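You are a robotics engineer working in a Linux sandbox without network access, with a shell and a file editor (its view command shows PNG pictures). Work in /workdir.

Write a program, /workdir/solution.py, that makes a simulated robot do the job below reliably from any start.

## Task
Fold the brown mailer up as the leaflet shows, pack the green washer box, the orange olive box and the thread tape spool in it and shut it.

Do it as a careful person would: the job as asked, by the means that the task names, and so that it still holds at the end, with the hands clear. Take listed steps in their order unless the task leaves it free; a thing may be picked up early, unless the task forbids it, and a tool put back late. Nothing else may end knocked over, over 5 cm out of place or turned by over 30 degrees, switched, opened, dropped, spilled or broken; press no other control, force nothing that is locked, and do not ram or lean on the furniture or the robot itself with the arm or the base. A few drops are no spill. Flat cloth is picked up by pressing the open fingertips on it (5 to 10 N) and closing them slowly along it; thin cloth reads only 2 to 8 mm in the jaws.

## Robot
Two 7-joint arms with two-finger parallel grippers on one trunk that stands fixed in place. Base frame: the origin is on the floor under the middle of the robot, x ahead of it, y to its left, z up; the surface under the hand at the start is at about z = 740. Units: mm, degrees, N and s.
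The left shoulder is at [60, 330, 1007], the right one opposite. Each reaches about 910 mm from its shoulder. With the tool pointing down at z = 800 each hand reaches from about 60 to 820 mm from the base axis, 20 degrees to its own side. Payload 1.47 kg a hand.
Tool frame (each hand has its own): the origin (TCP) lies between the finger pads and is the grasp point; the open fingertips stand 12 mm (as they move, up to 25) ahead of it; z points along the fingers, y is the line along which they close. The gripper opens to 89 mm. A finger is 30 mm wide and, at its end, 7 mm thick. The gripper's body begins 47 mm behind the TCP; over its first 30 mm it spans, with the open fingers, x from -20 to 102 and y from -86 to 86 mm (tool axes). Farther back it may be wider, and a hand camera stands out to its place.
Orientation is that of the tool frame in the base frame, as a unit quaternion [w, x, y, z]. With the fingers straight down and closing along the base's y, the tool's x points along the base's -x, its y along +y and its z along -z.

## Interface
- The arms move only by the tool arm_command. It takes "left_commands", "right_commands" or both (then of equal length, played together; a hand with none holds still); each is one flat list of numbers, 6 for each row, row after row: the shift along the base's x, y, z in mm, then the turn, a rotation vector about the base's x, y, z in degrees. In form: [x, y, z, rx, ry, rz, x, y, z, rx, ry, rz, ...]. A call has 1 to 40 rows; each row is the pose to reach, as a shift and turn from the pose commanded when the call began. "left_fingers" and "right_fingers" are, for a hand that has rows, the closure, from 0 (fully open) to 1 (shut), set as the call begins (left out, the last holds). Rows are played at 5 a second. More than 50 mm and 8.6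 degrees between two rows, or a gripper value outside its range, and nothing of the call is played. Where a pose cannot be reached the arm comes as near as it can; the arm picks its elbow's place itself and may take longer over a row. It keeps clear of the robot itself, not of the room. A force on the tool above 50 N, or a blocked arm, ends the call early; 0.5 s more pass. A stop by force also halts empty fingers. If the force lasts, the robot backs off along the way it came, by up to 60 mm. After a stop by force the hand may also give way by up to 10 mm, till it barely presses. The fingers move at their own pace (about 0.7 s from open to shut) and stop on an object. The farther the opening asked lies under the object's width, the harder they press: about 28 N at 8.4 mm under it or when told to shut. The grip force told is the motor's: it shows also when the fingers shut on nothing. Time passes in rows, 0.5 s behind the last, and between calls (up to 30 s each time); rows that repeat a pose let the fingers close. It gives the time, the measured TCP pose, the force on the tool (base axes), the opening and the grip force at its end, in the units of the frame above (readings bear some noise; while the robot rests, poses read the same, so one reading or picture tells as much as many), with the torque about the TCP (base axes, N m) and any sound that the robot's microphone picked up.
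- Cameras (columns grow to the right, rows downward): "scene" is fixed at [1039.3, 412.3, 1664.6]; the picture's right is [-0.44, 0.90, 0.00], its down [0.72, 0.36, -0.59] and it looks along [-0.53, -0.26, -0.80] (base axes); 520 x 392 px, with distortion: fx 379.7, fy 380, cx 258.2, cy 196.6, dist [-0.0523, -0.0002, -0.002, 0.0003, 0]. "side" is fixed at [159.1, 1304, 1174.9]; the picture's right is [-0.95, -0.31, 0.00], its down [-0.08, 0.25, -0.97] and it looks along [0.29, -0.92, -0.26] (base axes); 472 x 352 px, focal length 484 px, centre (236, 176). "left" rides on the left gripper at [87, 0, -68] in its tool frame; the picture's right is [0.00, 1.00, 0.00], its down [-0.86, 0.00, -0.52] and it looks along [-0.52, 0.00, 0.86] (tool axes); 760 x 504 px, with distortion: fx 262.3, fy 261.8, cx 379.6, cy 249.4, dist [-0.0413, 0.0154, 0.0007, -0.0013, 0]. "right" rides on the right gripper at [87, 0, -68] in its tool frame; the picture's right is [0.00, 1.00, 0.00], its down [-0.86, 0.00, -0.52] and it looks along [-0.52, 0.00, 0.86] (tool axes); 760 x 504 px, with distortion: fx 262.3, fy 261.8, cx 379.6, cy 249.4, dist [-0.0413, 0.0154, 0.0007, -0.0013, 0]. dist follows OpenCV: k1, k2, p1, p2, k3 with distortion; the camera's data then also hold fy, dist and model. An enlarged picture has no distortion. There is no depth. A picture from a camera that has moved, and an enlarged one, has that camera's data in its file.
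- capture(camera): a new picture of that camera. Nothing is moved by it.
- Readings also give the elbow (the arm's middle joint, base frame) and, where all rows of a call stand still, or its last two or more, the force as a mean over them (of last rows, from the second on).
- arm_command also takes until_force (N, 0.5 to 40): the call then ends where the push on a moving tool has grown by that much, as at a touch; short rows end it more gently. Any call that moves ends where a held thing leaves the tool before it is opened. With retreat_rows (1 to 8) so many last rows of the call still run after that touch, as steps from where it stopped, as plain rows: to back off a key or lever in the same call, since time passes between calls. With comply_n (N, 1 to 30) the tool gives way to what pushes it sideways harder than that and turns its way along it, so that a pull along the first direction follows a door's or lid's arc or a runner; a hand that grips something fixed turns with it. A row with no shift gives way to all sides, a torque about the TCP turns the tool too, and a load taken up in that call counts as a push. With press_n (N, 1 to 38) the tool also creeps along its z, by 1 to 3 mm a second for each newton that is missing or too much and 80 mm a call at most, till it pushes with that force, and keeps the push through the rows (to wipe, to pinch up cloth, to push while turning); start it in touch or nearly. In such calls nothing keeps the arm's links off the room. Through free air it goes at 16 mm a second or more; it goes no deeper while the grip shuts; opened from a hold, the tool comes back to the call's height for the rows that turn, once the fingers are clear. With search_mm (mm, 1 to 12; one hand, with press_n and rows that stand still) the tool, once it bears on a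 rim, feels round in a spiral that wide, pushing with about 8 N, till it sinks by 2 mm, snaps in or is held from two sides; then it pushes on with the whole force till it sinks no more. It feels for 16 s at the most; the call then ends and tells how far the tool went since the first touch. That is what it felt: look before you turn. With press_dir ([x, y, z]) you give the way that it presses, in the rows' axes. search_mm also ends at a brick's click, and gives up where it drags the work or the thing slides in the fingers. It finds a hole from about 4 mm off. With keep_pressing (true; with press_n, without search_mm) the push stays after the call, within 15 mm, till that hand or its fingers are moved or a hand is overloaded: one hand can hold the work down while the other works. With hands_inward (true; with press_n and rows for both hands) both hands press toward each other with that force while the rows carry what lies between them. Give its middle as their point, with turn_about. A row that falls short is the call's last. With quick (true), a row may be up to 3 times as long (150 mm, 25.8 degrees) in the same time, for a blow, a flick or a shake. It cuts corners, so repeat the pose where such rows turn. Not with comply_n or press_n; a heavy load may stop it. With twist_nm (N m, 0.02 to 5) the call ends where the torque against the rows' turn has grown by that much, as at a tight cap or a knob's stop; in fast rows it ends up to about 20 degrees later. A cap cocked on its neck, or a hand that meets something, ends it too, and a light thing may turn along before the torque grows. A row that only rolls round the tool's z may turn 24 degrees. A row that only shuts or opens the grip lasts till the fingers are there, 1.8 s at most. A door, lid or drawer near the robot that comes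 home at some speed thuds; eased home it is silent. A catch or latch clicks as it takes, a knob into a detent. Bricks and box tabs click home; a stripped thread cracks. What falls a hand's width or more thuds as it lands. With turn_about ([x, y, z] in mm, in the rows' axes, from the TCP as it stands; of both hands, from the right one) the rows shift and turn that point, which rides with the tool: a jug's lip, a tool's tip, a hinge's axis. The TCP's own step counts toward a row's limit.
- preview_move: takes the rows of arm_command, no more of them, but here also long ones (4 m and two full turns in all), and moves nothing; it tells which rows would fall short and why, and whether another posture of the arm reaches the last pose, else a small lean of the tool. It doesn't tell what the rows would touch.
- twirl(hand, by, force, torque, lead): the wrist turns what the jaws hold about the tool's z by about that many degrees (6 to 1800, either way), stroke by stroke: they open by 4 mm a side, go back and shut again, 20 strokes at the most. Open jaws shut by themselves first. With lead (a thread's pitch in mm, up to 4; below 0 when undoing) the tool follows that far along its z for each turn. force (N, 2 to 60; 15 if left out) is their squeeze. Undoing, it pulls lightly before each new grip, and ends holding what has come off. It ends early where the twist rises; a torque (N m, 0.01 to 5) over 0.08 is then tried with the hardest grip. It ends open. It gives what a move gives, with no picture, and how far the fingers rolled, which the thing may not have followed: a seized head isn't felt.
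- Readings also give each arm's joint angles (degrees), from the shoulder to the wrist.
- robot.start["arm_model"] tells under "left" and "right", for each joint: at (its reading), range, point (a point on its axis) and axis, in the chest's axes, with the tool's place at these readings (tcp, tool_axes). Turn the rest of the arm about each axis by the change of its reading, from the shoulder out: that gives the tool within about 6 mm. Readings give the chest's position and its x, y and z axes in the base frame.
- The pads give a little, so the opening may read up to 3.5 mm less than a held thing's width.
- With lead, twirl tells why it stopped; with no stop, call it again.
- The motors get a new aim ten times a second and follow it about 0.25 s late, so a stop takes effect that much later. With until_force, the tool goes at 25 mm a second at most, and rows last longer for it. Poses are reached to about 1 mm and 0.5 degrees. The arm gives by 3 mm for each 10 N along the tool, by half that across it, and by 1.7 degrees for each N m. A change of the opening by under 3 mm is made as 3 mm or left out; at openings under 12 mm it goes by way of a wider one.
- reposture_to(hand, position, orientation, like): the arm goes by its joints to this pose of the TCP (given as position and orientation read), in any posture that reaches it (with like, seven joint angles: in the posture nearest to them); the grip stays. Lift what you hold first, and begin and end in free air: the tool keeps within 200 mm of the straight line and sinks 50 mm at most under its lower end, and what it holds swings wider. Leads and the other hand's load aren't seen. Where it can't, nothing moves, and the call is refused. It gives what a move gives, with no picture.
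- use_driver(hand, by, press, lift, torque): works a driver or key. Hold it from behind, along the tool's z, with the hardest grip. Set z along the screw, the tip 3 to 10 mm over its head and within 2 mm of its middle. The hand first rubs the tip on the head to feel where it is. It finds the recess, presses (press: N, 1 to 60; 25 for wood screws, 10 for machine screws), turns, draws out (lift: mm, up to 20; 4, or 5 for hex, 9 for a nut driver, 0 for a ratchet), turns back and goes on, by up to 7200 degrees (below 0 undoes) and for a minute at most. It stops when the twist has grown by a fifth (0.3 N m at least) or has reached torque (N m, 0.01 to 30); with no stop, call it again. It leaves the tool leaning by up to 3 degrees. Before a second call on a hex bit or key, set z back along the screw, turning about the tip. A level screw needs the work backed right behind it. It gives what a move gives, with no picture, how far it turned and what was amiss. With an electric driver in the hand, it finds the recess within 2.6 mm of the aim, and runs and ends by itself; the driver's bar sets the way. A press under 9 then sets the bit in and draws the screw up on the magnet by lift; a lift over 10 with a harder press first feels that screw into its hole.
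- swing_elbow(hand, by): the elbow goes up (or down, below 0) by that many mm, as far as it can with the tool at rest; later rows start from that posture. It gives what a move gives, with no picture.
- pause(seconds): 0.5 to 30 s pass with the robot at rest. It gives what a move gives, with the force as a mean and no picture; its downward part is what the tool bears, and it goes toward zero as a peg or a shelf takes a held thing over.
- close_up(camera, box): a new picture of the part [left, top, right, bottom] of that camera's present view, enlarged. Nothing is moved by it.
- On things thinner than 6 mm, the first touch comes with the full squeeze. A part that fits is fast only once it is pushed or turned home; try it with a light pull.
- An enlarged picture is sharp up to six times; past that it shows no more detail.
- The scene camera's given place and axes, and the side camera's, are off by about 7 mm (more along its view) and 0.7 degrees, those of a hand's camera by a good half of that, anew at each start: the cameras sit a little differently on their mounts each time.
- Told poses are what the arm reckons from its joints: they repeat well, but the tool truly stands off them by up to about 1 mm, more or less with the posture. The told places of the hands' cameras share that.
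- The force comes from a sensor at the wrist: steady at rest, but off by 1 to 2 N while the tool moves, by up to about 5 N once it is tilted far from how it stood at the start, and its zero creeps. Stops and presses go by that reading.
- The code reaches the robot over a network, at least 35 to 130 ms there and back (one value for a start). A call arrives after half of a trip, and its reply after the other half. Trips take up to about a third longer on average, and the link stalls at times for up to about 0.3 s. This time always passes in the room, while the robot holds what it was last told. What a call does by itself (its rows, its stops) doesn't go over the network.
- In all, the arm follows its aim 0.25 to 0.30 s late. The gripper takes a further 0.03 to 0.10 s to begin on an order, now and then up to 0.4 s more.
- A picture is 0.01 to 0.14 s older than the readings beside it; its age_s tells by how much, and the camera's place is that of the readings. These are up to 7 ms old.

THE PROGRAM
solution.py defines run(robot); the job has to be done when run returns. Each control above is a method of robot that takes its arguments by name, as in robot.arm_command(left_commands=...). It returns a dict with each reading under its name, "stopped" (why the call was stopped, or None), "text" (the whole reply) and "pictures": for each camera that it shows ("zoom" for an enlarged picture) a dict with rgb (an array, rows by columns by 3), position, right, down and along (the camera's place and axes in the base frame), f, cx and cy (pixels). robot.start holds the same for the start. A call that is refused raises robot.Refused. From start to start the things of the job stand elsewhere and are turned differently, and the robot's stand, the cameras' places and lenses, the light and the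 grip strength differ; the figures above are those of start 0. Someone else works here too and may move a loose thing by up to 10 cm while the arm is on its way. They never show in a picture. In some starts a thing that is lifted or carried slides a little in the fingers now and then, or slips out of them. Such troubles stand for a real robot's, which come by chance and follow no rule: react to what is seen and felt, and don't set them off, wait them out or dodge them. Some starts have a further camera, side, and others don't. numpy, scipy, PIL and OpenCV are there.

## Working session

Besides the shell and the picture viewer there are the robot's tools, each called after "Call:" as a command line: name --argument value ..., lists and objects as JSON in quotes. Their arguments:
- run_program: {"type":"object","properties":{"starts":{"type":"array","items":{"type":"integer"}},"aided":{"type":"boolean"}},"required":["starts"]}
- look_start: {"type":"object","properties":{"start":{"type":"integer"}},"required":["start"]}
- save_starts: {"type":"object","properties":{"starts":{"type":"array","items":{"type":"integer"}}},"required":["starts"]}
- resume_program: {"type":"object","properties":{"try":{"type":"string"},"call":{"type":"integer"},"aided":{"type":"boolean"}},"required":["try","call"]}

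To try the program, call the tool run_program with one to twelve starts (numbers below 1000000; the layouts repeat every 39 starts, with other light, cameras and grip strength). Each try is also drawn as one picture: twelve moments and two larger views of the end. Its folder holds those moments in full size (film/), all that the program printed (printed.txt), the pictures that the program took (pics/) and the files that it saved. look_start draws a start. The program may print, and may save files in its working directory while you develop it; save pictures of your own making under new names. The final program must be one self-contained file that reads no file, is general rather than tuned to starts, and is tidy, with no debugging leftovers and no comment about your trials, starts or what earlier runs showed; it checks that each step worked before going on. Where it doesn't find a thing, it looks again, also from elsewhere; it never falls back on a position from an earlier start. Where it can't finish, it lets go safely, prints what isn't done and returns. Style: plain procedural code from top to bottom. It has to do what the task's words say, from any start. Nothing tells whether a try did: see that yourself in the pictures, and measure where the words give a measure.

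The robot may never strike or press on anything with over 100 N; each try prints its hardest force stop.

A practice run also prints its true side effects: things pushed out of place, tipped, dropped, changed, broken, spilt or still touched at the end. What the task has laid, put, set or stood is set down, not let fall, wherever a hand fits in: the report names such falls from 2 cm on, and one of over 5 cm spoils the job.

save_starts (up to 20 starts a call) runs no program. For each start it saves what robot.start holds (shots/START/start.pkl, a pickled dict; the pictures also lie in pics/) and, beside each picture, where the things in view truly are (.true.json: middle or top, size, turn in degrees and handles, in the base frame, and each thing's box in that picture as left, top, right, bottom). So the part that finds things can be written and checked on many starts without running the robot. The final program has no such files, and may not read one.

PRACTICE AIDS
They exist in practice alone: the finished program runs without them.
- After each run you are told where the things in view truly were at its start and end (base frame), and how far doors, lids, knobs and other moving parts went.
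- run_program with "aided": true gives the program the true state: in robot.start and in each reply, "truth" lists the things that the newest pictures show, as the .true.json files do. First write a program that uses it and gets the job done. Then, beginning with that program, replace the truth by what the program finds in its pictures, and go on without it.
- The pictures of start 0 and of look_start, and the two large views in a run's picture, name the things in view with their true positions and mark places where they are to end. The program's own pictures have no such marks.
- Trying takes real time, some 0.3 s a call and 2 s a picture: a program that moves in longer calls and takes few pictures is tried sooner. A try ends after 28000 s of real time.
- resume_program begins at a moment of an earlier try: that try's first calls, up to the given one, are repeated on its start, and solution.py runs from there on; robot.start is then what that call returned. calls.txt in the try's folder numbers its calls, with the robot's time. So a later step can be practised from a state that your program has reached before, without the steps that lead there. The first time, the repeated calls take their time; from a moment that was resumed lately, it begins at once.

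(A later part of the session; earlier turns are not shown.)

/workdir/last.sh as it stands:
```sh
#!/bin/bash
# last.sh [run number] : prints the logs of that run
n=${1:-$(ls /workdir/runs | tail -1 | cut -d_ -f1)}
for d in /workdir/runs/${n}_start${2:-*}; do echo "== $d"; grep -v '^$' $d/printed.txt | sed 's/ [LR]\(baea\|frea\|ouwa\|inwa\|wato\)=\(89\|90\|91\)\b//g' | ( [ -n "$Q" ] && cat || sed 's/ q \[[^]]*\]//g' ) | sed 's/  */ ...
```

Call:
run_program --starts '[16,7,28,0,15,33]' --aided true

```text
start 16: the program ran to its end; ended at 331 s after 174 calls; force stops 1, the hardest at 50 N; side effects: spares mailer right front ear is still touched; spares mailer left front ear is still touched; spares mailer right back ear is still touched; picture: runs/034_start16/film.png
truly, at the start (base frame, mm): brown mailer middle [484.0, 11.0, 741.0], turned -81.0 degrees; green washer box middle [501.0, 378.0, 748.0], turned 117.0 degrees; brown mailer inside top [488.0, 11.0, 743.0], turned -81.0 degrees; orange olive box middle [654.0, 259.0, 748.0], turned 175.0 degrees; thread tape spool middle [534.0, -312.0, 748.0], turned 70.0 degrees; brown mailer right front ear middle [414.0, -118.0, 741.0], turned to -0.0 degrees (shut 90.0, open 0.0); brown mailer front wall middle [394.0, -4.0, 741.0], turned to 0.0 degrees (shut 90.0, open 0.0); brown mailer right outer wall middle [505.0, -116.0, 741.0], turned to -0.0 degrees (shut 90.0, open 0.0); brown mailer left inner wall middle [451.0, 211.0, 741.0], turned to 0.0 degrees (shut 90.0, open 0.0); brown mailer left wall top middle [457.0, 174.0, 741.0], turned to 0.0 degrees (shut 90.0, open 0.0); brown mailer right wall top middle [511.0, -153.0, 741.0], turned to 0.0 degrees (shut 90.0, open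 0.0); brown mailer left outer wall middle [463.0, 137.0, 741.0], turned to -0.0 degrees (shut 90.0, open 0.0); brown mailer left front ear middle [376.0, 109.0, 741.0], turned to -0.0 degrees (shut 90.0, open 0.0); brown mailer right inner wall middle [517.0, -190.0, 741.0], turned to 0.0 degrees (shut 90.0, open 0.0); brown mailer left back ear middle [553.0, 139.0, 741.0], turned to 0.0 degrees (shut 90.0, open 0.0); brown mailer right back ear middle [591.0, -88.0, 741.0], turned to 0.0 degrees (shut 90.0, open 0.0)
truly, at the end (base frame, mm): brown mailer middle [418.0, -1.0, 742.0], turned -89.0 degrees; green washer box middle [501.0, 378.0, 748.0], turned 117.0 degrees; brown mailer inside top [422.0, -1.0, 743.0], turned -89.0 degrees; orange olive box middle [690.0, 330.0, 748.0], turned 178.0 degrees; thread tape spool middle [534.0, -312.0, 748.0], turned 70.0 degrees; brown mailer left front ear middle [384.0, 87.0, 775.0], turned to 92.4 degrees (shut 90.0, open 0.0); brown mailer right back ear middle [453.0, -90.0, 776.0], turned to 90.4 degrees (shut 90.0, open 0.0); brown mailer right front ear middle [388.0, -91.0, 775.0], turned to 90.7 degrees (shut 90.0, open 0.0); brown mailer right outer wall middle [420.0, -129.0, 742.0], turned to 0.4 degrees (shut 90.0, open 0.0); brown mailer left inner wall middle [415.0, 126.0, 748.0], turned to 75.5 degrees (shut 90.0, open 0.0); brown mailer left outer wall middle [415.0, 127.0, 742.0], turned to -0.3 degrees (shut 90.0, open 0.0); brown mailer left back ear middle [449.0, 89.0, 776.0], turned to 92.4 degrees (shut 90.0, open 0.0); brown mailer right wall top middle [421.0, -167.0, 742.0], turned to 0.2 degrees (shut 90.0, open 0.0); brown mailer left wall top middle [414.0, 161.0, 745.0], turned to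 104.6 degrees (shut 90.0, open 0.0); brown mailer front wall middle [361.0, -2.0, 776.0], turned to 89.2 degrees (shut 90.0, open 0.0); brown mailer back wall middle [476.0, 0.0, 776.0], turned to 86.2 degrees (shut 90.0, open 0.0)
truly, parts that move: brown mailer right front ear turns from 90 (shut) to 0 (open) degrees: -0 at the start, -1.5 to 156.9 on the way, 90.7 at the end; brown mailer front wall turns from 90 (shut) to 0 (open) degrees: 0 at the start, 0 to 136.3 on the way, 89.2 at the end; brown mailer right outer wall turns from 90 (shut) to 0 (open) degrees: -0 at the start, -0 to 1.8 on the way, 0.4 at the end; brown mailer left inner wall turns from 90 (shut) to 0 (open) degrees: 0 at the start, 0 to 76.9 on the way, 75.5 at the end; brown mailer left wall top turns from 90 (shut) to 0 (open) degrees: 0 at the start, 0 to 155.6 on the way, 104.6 at the end; brown mailer right wall top turns from 90 (shut) to 0 (open) degrees: 0 at the start, 0 to 0.3 on the way, 0.2 at the end; brown mailer left outer wall turns from 90 (shut) to 0 (open) degrees: -0 at the start, -0.3 to 26.1 on the way, -0.3 at the end; brown mailer left front ear turns from 90 (shut) to 0 (open) degrees: -0 at the start, -1.5 to 153.4 on the way, 92.4 at the end

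start 7: the program ran to its end; ended at 315 s after 152 calls; force stops 0; side effects: spares mailer right front ear is still touched; spares mailer left front ear is still touched; spares mailer right back ear is still touched; spares mailer left inner is still touched; picture: runs/034_start7/film.png
truly, at the start (base frame, mm): brown mailer middle [558.0, 92.0, 741.0], turned -106.0 degrees; green washer box middle [809.0, 293.0, 748.0], turned 95.0 degrees; brown mailer inside top [562.0, 91.0, 743.0], turned -106.0 degrees; orange olive box middle [702.0, 380.0, 748.0], turned -108.0 degrees; thread tape spool middle [635.0, -369.0, 748.0], turned 66.0 degrees; brown mailer right front ear middle [440.0, 6.0, 741.0], turned to -0.0 degrees (shut 90.0, open 0.0); brown mailer right inner wall middle [502.0, -104.0, 741.0], turned to 0.0 degrees (shut 90.0, open 0.0); brown mailer right wall top middle [512.0, -68.0, 741.0], turned to 0.0 degrees (shut 90.0, open 0.0); brown mailer right outer wall middle [523.0, -31.0, 741.0], turned to -0.0 degrees (shut 90.0, open 0.0); brown mailer left front ear middle [503.0, 227.0, 741.0], turned to -0.0 degrees (shut 90.0, open 0.0); brown mailer front wall middle [470.0, 117.0, 741.0], turned to 0.0 degrees (shut 90.0, open 0.0); brown mailer right back ear middle [612.0, -43.0, 741.0], turned to 0.0 degrees (shut 90.0, open 0.0); brown mailer left outer wall middle [593.0, 215.0, 741.0], turned to -0.0 degrees (shut 90.0, open 0.0); brown mailer left wall top middle [603.0, 251.0, 741.0], turned to 0.0 degrees (shut 90.0, open 0.0); brown mailer left inner wall middle [613.0, 287.0, 741.0], turned to 0.0 degrees (shut 90.0, open 0.0); brown mailer back wall middle [645.0, 67.0, 741.0], turned to -0.0 degrees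 (shut 90.0, open 0.0)
truly, at the end (base frame, mm): brown mailer middle [491.0, -13.0, 742.0], turned -88.0 degrees; green washer box middle [590.0, 396.0, 748.0], turned 96.0 degrees; brown mailer inside top [495.0, -13.0, 743.0], turned -88.0 degrees; orange olive box middle [702.0, 380.0, 748.0], turned -108.0 degrees; thread tape spool middle [635.0, -369.0, 748.0], turned 66.0 degrees; brown mailer left front ear middle [456.0, 75.0, 776.0], turned to 92.1 degrees (shut 90.0, open 0.0); brown mailer right back ear middle [528.0, -102.0, 777.0], turned to 90.0 degrees (shut 90.0, open 0.0); brown mailer right front ear middle [461.0, -104.0, 775.0], turned to 90.4 degrees (shut 90.0, open 0.0); brown mailer right outer wall middle [495.0, -141.0, 742.0], turned to 0.4 degrees (shut 90.0, open 0.0); brown mailer left inner wall middle [487.0, 114.0, 749.0], turned to 74.8 degrees (shut 90.0, open 0.0); brown mailer left outer wall middle [487.0, 115.0, 742.0], turned to -0.5 degrees (shut 90.0, open 0.0); brown mailer left back ear middle [523.0, 77.0, 777.0], turned to 92.2 degrees (shut 90.0, open 0.0); brown mailer right wall top middle [496.0, -179.0, 742.0], turned to 0.4 degrees (shut 90.0, open 0.0); brown mailer left wall top middle [486.0, 148.0, 745.0], turned to 104.4 degrees (shut 90.0, open 0.0); brown mailer front wall middle [434.0, -15.0, 776.0], turned to 88.4 degrees (shut 90.0, open 0.0); brown mailer back wall middle [551.0, -11.0, 776.0], turned to 84.7 degrees (shut 90.0, open 0.0)
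truly, parts that move: brown mailer right front ear turns from 90 (shut) to 0 (open) degrees: -0 at the start, -1.5 to 156.3 on the way, 90.4 at the end; brown mailer right inner wall turns from 90 (shut) to 0 (open) degrees: 0 at the start, 0 to 0.3 on the way, 0.3 at the end; brown mailer right wall top turns from 90 (shut) to 0 (open) degrees: 0 at the start, 0 to 0.4 on the way, 0.4 at the end; brown mailer right outer wall turns from 90 (shut) to 0 (open) degrees: -0 at the start, -0.1 to 2.2 on the way, 0.4 at the end; brown mailer left front ear turns from 90 (shut) to 0 (open) degrees: -0 at the start, -1.5 to 143.4 on the way, 92.1 at the end; brown mailer front wall turns from 90 (shut) to 0 (open) degrees: 0 at the start, 0 to 136.4 on the way, 88.4 at the end; brown mailer right back ear turns from 90 (shut) to 0 (open) degrees: 0 at the start, -1.1 to 140.5 on the way, 90 at the end; brown mailer left outer wall turns from 90 (shut) to 0 (open) degrees: -0 at the start, -0.5 to 17.3 on the way, -0.5 at the end

start 28: the program ran to its end; ended at 792 s after 413 calls; force stops 7, the hardest at 50 N; side effects: spares mailer left dust is still touched; picture: runs/034_start28/film.png
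truly, at the start (base frame, mm): brown mailer middle [545.0, 220.0, 741.0], turned 129.0 degrees; green washer box middle [326.0, 439.0, 748.0], turned -103.0 degrees; brown mailer inside top [542.0, 218.0, 743.0], turned 129.0 degrees; orange olive box middle [500.0, 411.0, 748.0], turned -65.0 degrees; thread tape spool middle [585.0, -235.0, 748.0], turned 35.0 degrees; brown mailer right inner wall middle [418.0, 378.0, 741.0], turned to 0.0 degrees (shut 90.0, open 0.0); brown mailer right wall top middle [441.0, 349.0, 741.0], turned to 0.0 degrees (shut 90.0, open 0.0); brown mailer right outer wall middle [465.0, 320.0, 741.0], turned to -0.0 degrees (shut 90.0, open 0.0); brown mailer right back ear middle [403.0, 253.0, 741.0], turned to 0.0 degrees (shut 90.0, open 0.0); brown mailer right front ear middle [543.0, 366.0, 741.0], turned to -0.0 degrees (shut 90.0, open 0.0); brown mailer tuck flap middle [338.0, 53.0, 741.0], turned to -0.0 degrees (shut 90.0, open 0.0); brown mailer lid middle [405.0, 107.0, 741.0], turned to -0.0 degrees (shut 90.0, open 0.0); brown mailer left lid wing middle [473.0, 23.0, 741.0], turned to 0.0 degrees (shut 90.0, open 0.0); brown mailer right lid wing middle [337.0, 190.0, 741.0], turned to 0.0 degrees (shut 90.0, open 0.0); brown mailer back wall middle [474.0, 163.0, 741.0], turned to -0.0 degrees (shut 90.0, open 0.0); brown mailer left back ear middle [548.0, 74.0, 741.0], turned to 0.0 degrees (shut 90.0, open 0.0)
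truly, at the end (base frame, mm): brown mailer middle [419.0, -8.0, 741.0], turned -92.0 degrees; green washer box middle [444.0, 37.0, 751.0], turned 88.0 degrees; brown mailer inside top [423.0, -8.0, 743.0], turned -92.0 degrees; orange olive box middle [397.0, -6.0, 751.0], turned 88.0 degrees; thread tape spool middle [403.0, -27.0, 767.0], turned 125.0 degrees; brown mailer left wall top middle [421.0, 82.0, 811.0], turned to 89.3 degrees (shut 90.0, open 0.0); brown mailer left outer wall middle [422.0, 85.0, 776.0], turned to 89.6 degrees (shut 90.0, open 0.0); brown mailer left inner wall middle [421.0, 78.0, 777.0], turned to 90.1 degrees (shut 90.0, open 0.0); brown mailer left front ear middle [390.0, 83.0, 775.0], turned to 89.5 degrees (shut 90.0, open 0.0); brown mailer left back ear middle [453.0, 81.0, 775.0], turned to 89.5 degrees (shut 90.0, open 0.0); brown mailer left lid wing middle [458.0, 86.0, 866.0], turned to 57.4 degrees (shut 90.0, open 0.0); brown mailer front wall middle [362.0, -7.0, 776.0], turned to 89.6 degrees (shut 90.0, open 0.0); brown mailer back wall middle [476.0, -10.0, 776.0], turned to 89.3 degrees (shut 90.0, open 0.0); brown mailer lid middle [477.0, -10.0, 865.0], turned to -0.2 degrees (shut 90.0, open 0.0); brown mailer right lid wing middle [449.0, -90.0, 866.0], turned to 92.0 degrees (shut 90.0, open 0.0); brown mailer tuck flap middle [452.0, -9.0, 938.0], turned to 56.7 degrees (shut 90.0, open 0.0)
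truly, parts that move: brown mailer right inner wall turns from 90 (shut) to 0 (open) degrees: 0 at the start, -0.2 to 110.1 on the way, 90.2 at the end; brown mailer right wall top turns from 90 (shut) to 0 (open) degrees: 0 at the start, -0.1 to 99.4 on the way, 89.2 at the end; brown mailer right outer wall turns from 90 (shut) to 0 (open) degrees: -0 at the start, -0.3 to 90.4 on the way, 89.6 at the end; brown mailer right back ear turns from 90 (shut) to 0 (open) degrees: 0 at the start, -1.2 to 141.5 on the way, 89.5 at the end; brown mailer right front ear turns from 90 (shut) to 0 (open) degrees: -0 at the start, -1.6 to 157.5 on the way, 89.5 at the end; brown mailer tuck flap turns from 90 (shut) to 0 (open) degrees: -0 at the start, -1 to 110.1 on the way, 56.7 at the end; brown mailer lid turns from 90 (shut) to 0 (open) degrees: -0 at the start, -12.8 to 2.4 on the way, -0.2 at the end; brown mailer left lid wing turns from 90 (shut) to 0 (open) degrees: 0 at the start, -0.7 to 99.2 on the way, 57.4 at the end

start 0: the program ran to its end; ended at 308 s after 164 calls; force stops 1, the hardest at 50 N; side effects: spares mailer right front ear is still touched; spares mailer left front ear is still touched; spares mailer right back ear is still touched; spares mailer left inner is still touched; picture: runs/034_start0/film.png
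truly, at the start (base frame, mm): brown mailer middle [509.0, 78.0, 741.0], turned -107.0 degrees; green washer box middle [501.0, 472.0, 748.0], turned 45.0 degrees; brown mailer inside top [513.0, 76.0, 743.0], turned -107.0 degrees; orange olive box middle [632.0, 449.0, 748.0], turned 24.0 degrees; thread tape spool middle [474.0, -310.0, 748.0], turned 113.0 degrees; brown mailer right outer wall middle [471.0, -45.0, 741.0], turned to -0.0 degrees (shut 90.0, open 0.0); brown mailer right wall top middle [460.0, -81.0, 741.0], turned to 0.0 degrees (shut 90.0, open 0.0); brown mailer right front ear middle [390.0, -6.0, 741.0], turned to -0.0 degrees (shut 90.0, open 0.0); brown mailer right inner wall middle [449.0, -117.0, 741.0], turned to 0.0 degrees (shut 90.0, open 0.0); brown mailer right back ear middle [561.0, -59.0, 741.0], turned to 0.0 degrees (shut 90.0, open 0.0); brown mailer front wall middle [422.0, 104.0, 741.0], turned to 0.0 degrees (shut 90.0, open 0.0); brown mailer back wall middle [596.0, 51.0, 741.0], turned to -0.0 degrees (shut 90.0, open 0.0); brown mailer left inner wall middle [569.0, 272.0, 741.0], turned to 0.0 degrees (shut 90.0, open 0.0); brown mailer left wall top middle [558.0, 236.0, 741.0], turned to 0.0 degrees (shut 90.0, open 0.0); brown mailer right lid wing middle [650.0, -78.0, 741.0], turned to 0.0 degrees (shut 90.0, open 0.0); brown mailer left front ear middle [457.0, 214.0, 741.0], turned to -0.0 degrees (shut 90.0, open 0.0)
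truly, at the end (base frame, mm): brown mailer middle [441.0, -1.0, 742.0], turned -89.0 degrees; green washer box middle [501.0, 472.0, 748.0], turned 45.0 degrees; brown mailer inside top [445.0, -1.0, 743.0], turned -89.0 degrees; orange olive box middle [632.0, 449.0, 748.0], turned 24.0 degrees; thread tape spool middle [532.0, -321.0, 748.0], turned 114.0 degrees; brown mailer left front ear middle [407.0, 87.0, 775.0], turned to 91.8 degrees (shut 90.0, open 0.0); brown mailer right back ear middle [476.0, -91.0, 776.0], turned to 90.4 degrees (shut 90.0, open 0.0); brown mailer right front ear middle [411.0, -92.0, 775.0], turned to 90.7 degrees (shut 90.0, open 0.0); brown mailer right outer wall middle [443.0, -129.0, 742.0], turned to 0.4 degrees (shut 90.0, open 0.0); brown mailer left inner wall middle [438.0, 125.0, 750.0], turned to 74.1 degrees (shut 90.0, open 0.0); brown mailer left back ear middle [472.0, 88.0, 777.0], turned to 91.9 degrees (shut 90.0, open 0.0); brown mailer left outer wall middle [438.0, 127.0, 742.0], turned to -0.6 degrees (shut 90.0, open 0.0); brown mailer right wall top middle [444.0, -167.0, 742.0], turned to 0.4 degrees (shut 90.0, open 0.0); brown mailer left wall top middle [437.0, 160.0, 745.0], turned to 103.8 degrees (shut 90.0, open 0.0); brown mailer front wall middle [384.0, -3.0, 776.0], turned to 89.7 degrees (shut 90.0, open 0.0); brown mailer back wall middle [499.0, 0.0, 776.0], turned to 86.7 degrees (shut 90.0, open 0.0)
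truly, parts that move: brown mailer right outer wall turns from 90 (shut) to 0 (open) degrees: -0 at the start, -0 to 2 on the way, 0.4 at the end; brown mailer right wall top turns from 90 (shut) to 0 (open) degrees: 0 at the start, 0 to 0.4 on the way, 0.4 at the end; brown mailer right front ear turns from 90 (shut) to 0 (open) degrees: -0 at the start, -1.4 to 156.5 on the way, 90.7 at the end; brown mailer right inner wall turns from 90 (shut) to 0 (open) degrees: 0 at the start, 0 to 0.2 on the way, 0.2 at the end; brown mailer right back ear turns from 90 (shut) to 0 (open) degrees: 0 at the start, -1.1 to 139.8 on the way, 90.4 at the end; brown mailer front wall turns from 90 (shut) to 0 (open) degrees: 0 at the start, -0.7 to 136.1 on the way, 89.7 at the end; brown mailer back wall turns from 90 (shut) to 0 (open) degrees: -0 at the start, -0 to 116.5 on the way, 86.7 at the end; brown mailer left inner wall turns from 90 (shut) to 0 (open) degrees: 0 at the start, 0 to 74.1 on the way, 74.1 at the end

start 15: the program ran to its end; ended at 330 s after 166 calls; force stops 0; side effects: spares mailer right front ear is still touched; spares mailer right back ear is still touched; spares mailer left inner is still touched; picture: runs/034_start15/film.png
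truly, at the start (base frame, mm): brown mailer middle [592.0, -126.0, 741.0], turned -89.0 degrees; green washer box middle [612.0, 213.0, 748.0], turned -118.0 degrees; brown mailer inside top [596.0, -126.0, 743.0], turned -89.0 degrees; orange olive box middle [497.0, 248.0, 748.0], turned 104.0 degrees; thread tape spool middle [675.0, -478.0, 748.0], turned -50.0 degrees; brown mailer right front ear middle [504.0, -242.0, 741.0], turned to -0.0 degrees (shut 90.0, open 0.0); brown mailer front wall middle [501.0, -127.0, 741.0], turned to 0.0 degrees (shut 90.0, open 0.0); brown mailer left front ear middle [500.0, -12.0, 741.0], turned to -0.0 degrees (shut 90.0, open 0.0); brown mailer right outer wall middle [594.0, -254.0, 741.0], turned to -0.0 degrees (shut 90.0, open 0.0); brown mailer right wall top middle [595.0, -292.0, 741.0], turned to 0.0 degrees (shut 90.0, open 0.0); brown mailer left inner wall middle [588.0, 77.0, 741.0], turned to 0.0 degrees (shut 90.0, open 0.0); brown mailer right inner wall middle [595.0, -329.0, 741.0], turned to 0.0 degrees (shut 90.0, open 0.0); brown mailer left wall top middle [589.0, 40.0, 741.0], turned to 0.0 degrees (shut 90.0, open 0.0); brown mailer left outer wall middle [590.0, 2.0, 741.0], turned to -0.0 degrees (shut 90.0, open 0.0); brown mailer right back ear middle [683.0, -239.0, 741.0], turned to 0.0 degrees (shut 90.0, open 0.0); brown mailer back wall middle [683.0, -124.0, 741.0], turned to -0.0 degrees (shut 90.0, open 0.0)
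truly, at the end (base frame, mm): brown mailer middle [491.0, -5.0, 741.0], turned -88.0 degrees; green washer box middle [683.0, 409.0, 748.0], turned -118.0 degrees; brown mailer inside top [495.0, -5.0, 743.0], turned -88.0 degrees; orange olive box middle [588.0, 324.0, 748.0], turned 104.0 degrees; thread tape spool middle [675.0, -478.0, 748.0], turned -50.0 degrees; brown mailer left front ear middle [456.0, 85.0, 776.0], turned to 85.5 degrees (shut 90.0, open 0.0); brown mailer right back ear middle [528.0, -93.0, 777.0], turned to 91.8 degrees (shut 90.0, open 0.0); brown mailer left inner wall middle [487.0, 106.0, 801.0], turned to 7.4 degrees (shut 90.0, open 0.0); brown mailer right front ear middle [462.0, -95.0, 776.0], turned to 92.3 degrees (shut 90.0, open 0.0); brown mailer right outer wall middle [495.0, -133.0, 742.0], turned to 0.2 degrees (shut 90.0, open 0.0); brown mailer left outer wall middle [487.0, 116.0, 762.0], turned to 36.9 degrees (shut 90.0, open 0.0); brown mailer left back ear middle [523.0, 85.0, 777.0], turned to 91.3 degrees (shut 90.0, open 0.0); brown mailer left wall top middle [486.0, 140.0, 785.0], turned to 111.1 degrees (shut 90.0, open 0.0); brown mailer right wall top middle [497.0, -171.0, 742.0], turned to 0.3 degrees (shut 90.0, open 0.0); brown mailer front wall middle [433.0, -7.0, 776.0], turned to 88.0 degrees (shut 90.0, open 0.0); brown mailer back wall middle [551.0, -3.0, 776.0], turned to 84.8 degrees (shut 90.0, open 0.0)
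truly, parts that move: brown mailer right front ear turns from 90 (shut) to 0 (open) degrees: -0 at the start, -1.4 to 154.9 on the way, 92.3 at the end; brown mailer front wall turns from 90 (shut) to 0 (open) degrees: 0 at the start, -0.7 to 135.9 on the way, 88 at the end; brown mailer left front ear turns from 90 (shut) to 0 (open) degrees: -0 at the start, -1.4 to 156.4 on the way, 85.5 at the end; brown mailer right outer wall turns from 90 (shut) to 0 (open) degrees: -0 at the start, -0.4 to 1.8 on the way, 0.2 at the end; brown mailer right wall top turns from 90 (shut) to 0 (open) degrees: 0 at the start, 0 to 0.3 on the way, 0.3 at the end; brown mailer left inner wall turns from 90 (shut) to 0 (open) degrees: 0 at the start, 0 to 11.7 on the way, 7.4 at the end; brown mailer right inner wall turns from 90 (shut) to 0 (open) degrees: 0 at the start, -0.1 to 0.1 on the way, 0.1 at the end; brown mailer left wall top turns from 90 (shut) to 0 (open) degrees: 0 at the start, 0 to 115 on the way, 111.1 at the end

start 33: the program ran to its end; ended at 427 s after 229 calls; force stops 3, the hardest at 57 N; side effects: spares mailer right inner is still touched; spares mailer left inner is still touched; spares mailer front is still touched; picture: runs/034_start33/film.png
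truly, at the start (base frame, mm): brown mailer middle [572.0, 18.0, 741.0], turned 148.0 degrees; green washer box middle [641.0, 250.0, 748.0], turned -52.0 degrees; brown mailer inside top [570.0, 14.0, 743.0], turned 148.0 degrees; orange olive box middle [612.0, 343.0, 748.0], turned 171.0 degrees; thread tape spool middle [397.0, -373.0, 748.0], turned -151.0 degrees; brown mailer right front ear middle [521.0, 154.0, 741.0], turned to -0.0 degrees (shut 90.0, open 0.0); brown mailer lid middle [478.0, -136.0, 741.0], turned to -0.0 degrees (shut 90.0, open 0.0); brown mailer tuck flap middle [433.0, -209.0, 741.0], turned to -0.0 degrees (shut 90.0, open 0.0); brown mailer front wall middle [619.0, 95.0, 741.0], turned to 0.0 degrees (shut 90.0, open 0.0); brown mailer right lid wing middle [386.0, -80.0, 741.0], turned to 0.0 degrees (shut 90.0, open 0.0); brown mailer back wall middle [524.0, -60.0, 741.0], turned to -0.0 degrees (shut 90.0, open 0.0); brown mailer left lid wing middle [569.0, -192.0, 741.0], turned to 0.0 degrees (shut 90.0, open 0.0); brown mailer right back ear middle [427.0, 2.0, 741.0], turned to 0.0 degrees (shut 90.0, open 0.0); brown mailer right outer wall middle [463.0, 85.0, 741.0], turned to -0.0 degrees (shut 90.0, open 0.0); brown mailer right wall top middle [431.0, 105.0, 741.0], turned to 0.0 degrees (shut 90.0, open 0.0); brown mailer right inner wall middle [399.0, 124.0, 741.0], turned to 0.0 degrees (shut 90.0, open 0.0)
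truly, at the end (base frame, mm): brown mailer middle [383.0, -1.0, 841.0], turned -90.0 degrees; green washer box middle [502.0, 335.0, 748.0], turned -52.0 degrees; brown mailer inside top [387.0, -1.0, 840.0], turned -90.0 degrees; orange olive box middle [612.0, 343.0, 748.0], turned 171.0 degrees; thread tape spool middle [397.0, -373.0, 748.0], turned -151.0 degrees; brown mailer right front ear middle [369.0, -91.0, 889.0], turned to 89.5 degrees (shut 90.0, open 0.0); brown mailer left front ear middle [368.0, 89.0, 890.0], turned to 89.8 degrees (shut 90.0, open 0.0); brown mailer left outer wall middle [399.0, 92.0, 872.0], turned to 90.2 degrees (shut 90.0, open 0.0); brown mailer right outer wall middle [400.0, -94.0, 870.0], turned to 89.9 degrees (shut 90.0, open 0.0); brown mailer left inner wall middle [401.0, 86.0, 875.0], turned to 117.2 degrees (shut 90.0, open 0.0); brown mailer right inner wall middle [401.0, -88.0, 873.0], turned to 108.2 degrees (shut 90.0, open 0.0); brown mailer right wall top middle [417.0, -91.0, 902.0], turned to 71.9 degrees (shut 90.0, open 0.0); brown mailer left wall top middle [416.0, 89.0, 904.0], turned to 62.5 degrees (shut 90.0, open 0.0); brown mailer left back ear middle [431.0, 90.0, 856.0], turned to 89.8 degrees (shut 90.0, open 0.0); brown mailer right back ear middle [432.0, -91.0, 855.0], turned to 89.5 degrees (shut 90.0, open 0.0); brown mailer front wall middle [345.0, -1.0, 900.0], turned to 82.3 degrees (shut 90.0, open 0.0)
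truly, parts that move: brown mailer right front ear turns from 90 (shut) to 0 (open) degrees: -0 at the start, -1.6 to 157.5 on the way, 89.5 at the end; brown mailer lid turns from 90 (shut) to 0 (open) degrees: -0 at the start, -9.9 to 1.8 on the way, -9.2 at the end; brown mailer tuck flap turns from 90 (shut) to 0 (open) degrees: -0 at the start, -0 to 0.1 on the way, 0.1 at the end; brown mailer front wall turns from 90 (shut) to 0 (open) degrees: 0 at the start, -1 to 136.3 on the way, 82.3 at the end; brown mailer right lid wing turns from 90 (shut) to 0 (open) degrees: 0 at the start, -0.2 to 0.5 on the way, -0.2 at the end; brown mailer back wall turns from 90 (shut) to 0 (open) degrees: -0 at the start, -0 to 116.8 on the way, 82 at the end; brown mailer left lid wing turns from 90 (shut) to 0 (open) degrees: 0 at the start, -0.6 to 1.1 on the way, -0.6 at the end; brown mailer right back ear turns from 90 (shut) to 0 (open) degrees: 0 at the start, -1 to 140.8 on the way, 89.5 at the end
```

```bash
cd /workdir; W=200 ./last.sh 034 16; G='@ mailer|FAILED|plough|squeezed|heard|pinched|under|settled|^walls|^ears|pushed' W=215 ./last.sh 034 15
```

```text
== /workdir/runs/034_start16
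@ survey t=12.4 match 0.99 [483.7 11.1 -80.3] ERR [0.1 0.1 0.4] edge 331.0 mounts [[-0.8, -1.6, -2.2, 0.1, -0.1, -0.1], [-0.7, -0.3, 0.7, -0.1, 0.6, -0.3]] | g [500 381 116] ERR [-1. 3.] -1 | o [653 2
@ orange olive box t=23.0 | o [655 259 -4] s0.70 ERR [1. 0.] 1
grasped t=28.4 | l tip [-215.4 211. 2.] err [-0. 0.3 -0.1] 0.1d F [-0.3 -0.3 0.1] op 0.0
@ orange olive box t=33.4 | o [707 323 178] s0.69 ERR [0. 1.] 0
@ orange olive box t=36.2 | o [707 322 178] s0.72 ERR [0. 0.] 0
grasped t=41.8 | l tip [-269. 272.7 3.2] err [-0.3 0.1 0.2] 0.3d F [-0.1 -0. -0.2] op 42.0
set down t=47.7 | l tip [-279.3 257.3 3.1] err [0. 0. 0.] 0.0d F [0.2 0.1 0.2] op 42.0
@ orange olive box t=50.9 | o [690 331 178] s0.72 ERR [0. 1.] 0
@ mailer t=56.5 match 1.00 [483.5 11.4 -80.3] ERR [-0.1 0.4 0.4]
pressed t=63.0 | l tip [-84.4 43.5 0.7] err [0. 0. 0.] 0.0d F [-4. -4.9 13.] op 0.0 | r tip [85.3 37.4 0.3] err [0. 0. 0.] 0.0d F [2.3 -5.5 12.5] op 0.0
 !! ['stops so far: 1, the hardest at 50 N', 'stopped in row 9 (left hand): the force on the tool passed its limit at 50 N (the readings are from after the stop); the commanded pose is now the mea']
 !! ['stops so far: 1, the hardest at 50 N']
 !! ['stops so far: 1, the hardest at 50 N']
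@ meant t=67.7 [421. 15. -90.]
 !! ['stops so far: 1, the hardest at 50 N']
 !! ['stops so far: 1, the hardest at 50 N']
 !! ['stops so far: 1, the hardest at 50 N']
@ mailer t=73.1 match 0.99 [420.2 20. -95.3] ERR [0.2 0. 0.4]
 !! ['stops so far: 1, the hardest at 50 N']
 !! ['stops so far: 1, the hardest at 50 N']
 !! ['stops so far: 1, the hardest at 50 N']
pressed t=79.2 | l tip [-83.8 17.4 0.7] err [0. 0. 0.] 0.0d F [-2. -3.6 12.7] op 0.0 | r tip [85.6 19.8 0.6] err [0. 0. 0.] 0.0d F [4. -4.3 13.] op 0.0
 !! ['stops so far: 1, the hardest at 50 N']
 !! ['stops so far: 1, the hardest at 50 N']
 !! ['stops so far: 1, the hardest at 50 N']
@ meant t=84.5 [421. 15. -90.]
 !! ['stops so far: 1, the hardest at 50 N']
 !! ['stops so far: 1, the hardest at 50 N']
 !! ['stops so far: 1, the hardest at 50 N']
@ mailer t=89.6 match 0.99 [425.2 13.9 -89.5] ERR [-0.1 0.5 0.3]
 !! ['stops so far: 1, the hardest at 50 N']
 !! ['stops so far: 1, the hardest at 50 N']
 !! ['stops so far: 1, the hardest at 50 N']
 !! ['stops so far: 1, the hardest at 50 N']
 !! ['stops so far: 1, the hardest at 50 N']
 !! ['stops so far: 1, the hardest at 50 N']
 !! ['stops so far: 1, the hardest at 50 N']
 !! ['stops so far: 1, the hardest at 50 N']
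 !! ['stops so far: 1, the hardest at 50 N']
 !! ['stops so far: 1, the hardest at 50 N']
 !! ['stops so far: 1, the hardest at 50 N']
@ mailer t=107.3 match 0.97 [424.5 14. -89.4] ERR [-0.9 0.5 0.4]
 !! ['stops so far: 1, the hardest at 50 N']
 !! ['stops so far: 1, the hardest at 50 N']
 !! ['stops so far: 1, the hardest at 50 N']
 !! ['stops so far: 1, the hardest at 50 N']
 !! ['stops so far: 1, the hardest at 50 N']
gripped t=119.6 | l tip [-30.1 96. 5.7] err [2.7 4.8 13.5] 1.0d F [-0.6 -0.5 20.2] op 61.9 | r tip [35.2 -4. 138.5] err [0.2 -0.4 3.5] 0.2d F [2.6 -3.9 5.4] op 3.1
 !! ['stops so far: 1, the hardest at 50 N']
 !! ['stops so far: 1, the hardest at 50 N']
 !! ['stops so far: 1, the hardest at 50 N', 'stopped in row 1 (left hand): the held thing left the tool; the commanded pose is now the measured one']
 !! ['stops so far: 1, the hardest at 50 N']
 !! ['stops so far: 1, the hardest at 50 N']
 !! ['stops so far: 1, the hardest at 50 N']
down t=133.8 | r tip [34.9 -55.1 39.5] err [0.1 1.2 4.7] 0.7d F [-0. -0.6 2.3] op 2.9
raised ANG bawa=35 frwa=88 ([426.0, 13.0, 742.0], -90.0, 1)
 !! ['stops so far: 1, the hardest at 50 N']
 !! ['stops so far: 1, the hardest at 50 N']
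 !! ['stops so far: 1, the hardest at 50 N']
 !! ['stops so far: 1, the hardest at 50 N']
 !! ['stops so far: 1, the hardest at 50 N']
@ mailer t=147.9 match 0.92 [419.2 -0.2 -90.2] ERR [0. 1.4 0.2] bawa=32/33
 !! ['stops so far: 1, the hardest at 50 N']
 !! ['stops so far: 1, the hardest at 50 N']
 !! ['stops so far: 1, the hardest at 50 N']
 !! ['stops so far: 1, the hardest at 50 N']
wing t=156.1 | l tip [-102.5 161.7 66.9] err [0.6 -0.4 0.5] 0.3d F [0.3 0.1 -0.3] op 2.9
 !! ['stops so far: 1, the hardest at 50 N']
 !! ['stops so far: 1, the hardest at 50 N']
 !! ['stops so far: 1, the hardest at 50 N']
page t=165.2 | l tip [-104.3 -36.1 86.1] err [-1.2 2.7 4.4] 1.7d F [-2.2 2.5 9.4] op 3.1 | r tip [35.5 -83.5 30.] err [0.6 -0.5 3.3] 0.4d F [2.3 -3.6 -0.3] op 3.1
page ANG frwa=50 Lbaea=-5 li=-7 ([417.0, -1.0, 742.0], -90.0, 0)
 !! ['stops so far: 1, the hardest at 50 N']
 !! ['stops so far: 1, the hardest at 50 N']
 !! ['stops so far: 1, the hardest at 50 N']
 !! ['stops so far: 1, the hardest at 50 N']
 !! ['stops so far: 1, the hardest at 50 N']
 !! ['stops so far: 1, the hardest at 50 N']
walls ANG bawa=62 frwa=70 ([418.0, -1.0, 741.0], -91.0, 0)
 !! ['stops so far: 1, the hardest at 50 N']
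 !! ['stops so far: 1, the hardest at 50 N']
@ mailer t=182.0 match 0.98 [417.4 1.1 -90.3] ERR [-0.2 2.3 0.3] frwa=72/70 bawa=63/62 li=-2/-1
 !! ['stops so far: 1, the hardest at 50 N']
 !! ['stops so far: 1, the hardest at 50 N']
 !! ['stops so far: 1, the hardest at 50 N']
 !! ['stops so far: 1, the hardest at 50 N']
front wall t=191.6 | r tip [41.7 -58.3 35.7] err [-0.3 -0.2 1.] 0.2d F [0.1 -0.1 1.5] op 2.9
 !! ['stops so far: 1, the hardest at 50 N']
 !! ['stops so far: 1, the hardest at 50 N']
 !! ['stops so far: 1, the hardest at 50 N']
 !! ['stops so far: 1, the hardest at 50 N']
 !! ['stops so far: 1, the hardest at 50 N']
ear t=203.8 | l tip [-59.9 45.6 33.4] err [-0.5 -0.5 0.1] 0.2d F [-0.9 -0.1 0.6] op 0.0
 !! ['stops so far: 1, the hardest at 50 N']
 !! ['stops so far: 1, the hardest at 50 N']
 !! ['stops so far: 1, the hardest at 50 N']
 !! ['stops so far: 1, the hardest at 50 N']
 !! ['stops so far: 1, the hardest at 50 N']
ear t=217.6 | l tip [-62.1 -33.1 23.1] err [-0.3 0.1 0.6] 0.2d F [-0.7 0.9 -0.4] op 0.0
 !! ['stops so far: 1, the hardest at 50 N']
 !! ['stops so far: 1, the hardest at 50 N']
 !! ['stops so far: 1, the hardest at 50 N']
 !! ['stops so far: 1, the hardest at 50 N']
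 !! ['stops so far: 1, the hardest at 50 N']
 !! ['stops so far: 1, the hardest at 50 N']
@ mailer t=229.1 match 0.96 [419.8 -2.9 -90.1] ERR [1.7 -1.4 -0.] frwa=71/71 bawa=62 li=-2
 !! ['stops so far: 1, the hardest at 50 N']
 !! ['stops so far: 1, the hardest at 50 N']
 !! ['stops so far: 1, the hardest at 50 N']
 !! ['stops so far: 1, the hardest at 50 N']
front wall t=237.1 | l tip [-42.4 -58.8 34.7] err [-0.4 -0. 0.] 0.2d F [0.2 -0.2 0.2] op 2.9
 !! ['stops so far: 1, the hardest at 50 N']
 !! ['stops so far: 1, the hardest at 50 N']
 !! ['stops so far: 1, the hardest at 50 N']
 !! ['stops so far: 1, the hardest at 50 N']
 !! ['stops so far: 1, the hardest at 50 N']
ear t=249.5 | r tip [59.4 45.4 33.7] err [0.1 -0.5 0.4] 0.4d F [1.2 0.1 1.] op 0.0
 !! ['stops so far: 1, the hardest at 50 N']
 !! ['stops so far: 1, the hardest at 50 N']
 !! ['stops so far: 1, the hardest at 50 N']
 !! ['stops so far: 1, the hardest at 50 N']
 !! ['stops so far: 1, the hardest at 50 N']
ear t=263.4 | r tip [61.9 -33.1 23.1] err [0.1 0. 0.6] 0.3d F [1.1 1.3 0.] op 0.0
 !! ['stops so far: 1, the hardest at 50 N']
ears ANG bawa=58 frwa=90 Lbaea=72 Lfrea=81 Rbaea=73 Rfrea=82 ([420.0, -1.0, 742.0], -90.0, 0)
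 !! ['stops so far: 1, the hardest at 50 N']
 !! ['stops so far: 1, the hardest at 50 N']
 !! ['stops so far: 1, the hardest at 50 N']
 !! ['stops so far: 1, the hardest at 50 N']
ears t=277.4 | r tip [90.6 13.7 28.4] err [0. -0.4 -0.5] 0.2d F [-1.3 -0.4 1.] op 3.1
 !! ['stops so far: 1, the hardest at 50 N']
pushed t=279.4 | r tip [87.6 10.2 23.6] err [-2.8 3.7 10.6] 1.2d F [0.5 -1.5 19.4] op 2.9
 !! ['stops so far: 1, the hardest at 50 N']
pushed t=281.3 | r tip [87.4 6.2 14.] err [-3. 6.6 12.2] 1.2d F [-0.1 2. 21.2] op 3.1
 !! ['stops so far: 1, the hardest at 50 N']
pushed t=282.9 | r tip [86.7 4.7 8.8] err [-3.7 8.1 13.] 1.2d F [-0.1 4.1 22.5] op 3.1
 !! ['stops so far: 1, the hardest at 50 N']
pushed t=284.4 | r tip [86.9 3.9 4.4] err [-3.5 9.2 13.6] 1.4d F [-0.2 5.4 22.9] op 3.1
 !! ['stops so far: 1, the hardest at 50 N']
 !! ['stops so far: 1, the hardest at 50 N']
settled t=287.5 | r tip [87.8 3.5 5.5] err [0.3 0.1 0.3] 0.1d F [0.2 -0.1 1.3] op 2.9
 !! ['stops so far: 1, the hardest at 50 N']
 !! ['stops so far: 1, the hardest at 50 N']
 !! ['stops so far: 1, the hardest at 50 N']
 !! ['stops so far: 1, the hardest at 50 N']
 !! ['stops so far: 1, the hardest at 50 N']
pinched ANG bawa=86 frwa=89 li=-13 ([422.0, 0.0, 742.0], -91.0, 0)
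 !! ['stops so far: 1, the hardest at 50 N']
 !! ['stops so far: 1, the hardest at 50 N']
 !! ['stops so far: 1, the hardest at 50 N']
 !! ['stops so far: 1, the hardest at 50 N']
under ANG bawa=86 frwa=89 ([420.0, 0.0, 852.0], -90.0, 0)
 !! ['stops so far: 1, the hardest at 50 N']
 !! ['stops so far: 1, the hardest at 50 N']
 !! ['stops so far: 1, the hardest at 50 N']
plough t=321.1 | l tip [-66. -26.6 42.1] err [0.2 0.4 0.1] 0.4d F [-0.1 0. 1.1] op 60.0 | r tip [88. 3.3 6.4] err [0.4 -0.1 1.2] 0.2d F [2.2 0.1 5.4] op 3.1
 !! ['stops so far: 1, the hardest at 50 N']
 !! ['stops so far: 1, the hardest at 50 N']
 !! ['stops so far: 1, the hardest at 50 N']
squeezed t=325.9 | l tip [-89.7 -27. 9.4] err [0.3 0.1 2.1] 0.5d F [-1.1 0.3 5.8] op 3.1 | r tip [87.2 3.1 6.4] err [-0.3 -0.3 1.2] 0.3d F [1. -0.2 4.2] op 3.1
 !! ['stops so far: 1, the hardest at 50 N']
heard None t=328.4
 !! ['stops so far: 1, the hardest at 50 N']
side wall t=330.3 | l tip [-89.8 -28. 9.6] err [0.1 -0.8 2.3] 1.0d F [-0.7 -0.8 0.2] op 3.1
FAILED the side wall is not in the jaws
end t=330.3 | l tip [-89.8 -28. 9.6] err [0.1 -0.8 2.3] 1.0d F [-0.7 -0.8 0.2] op 3.1 | r tip [87. 3.4 6.3] err [-0.5 -0. 1.1] 0.3d F [0.1 -0.3 3.6] op 3.1
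failed ANG bawa=86 frwa=89 Lbaea=92 Lfrea=92 Linwa=76 Lwato=105 ([418.0, -1.0, 742.0], -89.0, 0)
== /workdir/runs/034_start15
@ mailer t=60.2 match 0.95 [593. -126.2 -89.1] ERR [1.4 -0.4 -0.]
@ mailer t=81.4 match 0.99 [530.7 21.1 -92.8] ERR [1.4 -0.2 0.1]
@ mailer t=99.3 match 0.96 [530.1 21.7 -92.7] ERR [0.5 0.5 0.1]
@ mailer t=139.2 match 0.89 [493.1 -17.9 -82.4] ERR [1.3 2.5 -0.2] bawa=31/32
walls ANG bawa=62 frwa=70 ([489.0, 0.0, 741.0], -90.0, 0)
@ mailer t=173.8 match 0.96 [490.7 2.3 -89.9] ERR [1.3 2.7 -0.2] frwa=72/70 bawa=62/62 li=-1/-1
@ mailer t=219.2 match 0.96 [493. -3.3 -90.2] ERR [0.8 -2.2 -0.2] frwa=71/70 bawa=61 li=-3
ears ANG bawa=58 frwa=90 Lbaea=71 Lfrea=82 Rbaea=72 Rfrea=81 ([493.0, -1.0, 742.0], -90.0, 0)
ears t=267.0 | r tip [90. 13.8 28.6] err [-0.5 -0.3 -0.2] 0.1d F [-1.8 -0.6 0.5] op 3.2
pushed t=268.9 | r tip [88.3 9.8 23.1] err [-2. 3.4 10.2] 0.8d F [-0.3 -2.2 17.4] op 3.2
pushed t=270.7 | r tip [87.9 6. 12.8] err [-2.4 6.5 11.] 1.1d F [-1.2 2. 17.7] op 3.2
pushed t=272.3 | r tip [87.8 4.4 7.8] err [-2.5 7.8 12.] 1.3d F [-1.5 3.4 17.8] op 3.2
pushed t=273.7 | r tip [87.5 3.4 3.7] err [-2.8 8.7 12.9] 1.7d F [-1.4 5.1 18.] op 3.2
settled t=276.7 | r tip [87.5 3.2 4.7] err [-0.1 0.1 0.2] 0.2d F [-1. -0.7 0.1] op 3.2
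pinched ANG bawa=86 frwa=88 li=-12 ([495.0, -1.0, 741.0], -91.0, 0)
under ANG bawa=85 frwa=88 ([493.0, -1.0, 851.0], -90.0, 0)
plough t=309.6 | l tip [-68.1 -26.6 44.6] err [-2. 0.6 1.5] 0.3d F [-7.4 -0.7 5.2] op 65.2 | r tip [89.5 3.7 6.2] err [1.7 0.6 1.8] 0.4d F [3.7 0. 4.4] op 3.6
squeezed t=315.3 | l tip [-82.6 -23. 29.2] err [6.9 3.6 21.6] 1.6d F [-5. -10.9 39.8] op 33.6 | r tip [90.6 3.8 6.4] err [2.8 0.7 2.] 0.5d F [2.5 -0.6 0.6] op 3.6
heard None t=322.9
FAILED the side wall is not in the jaws
```

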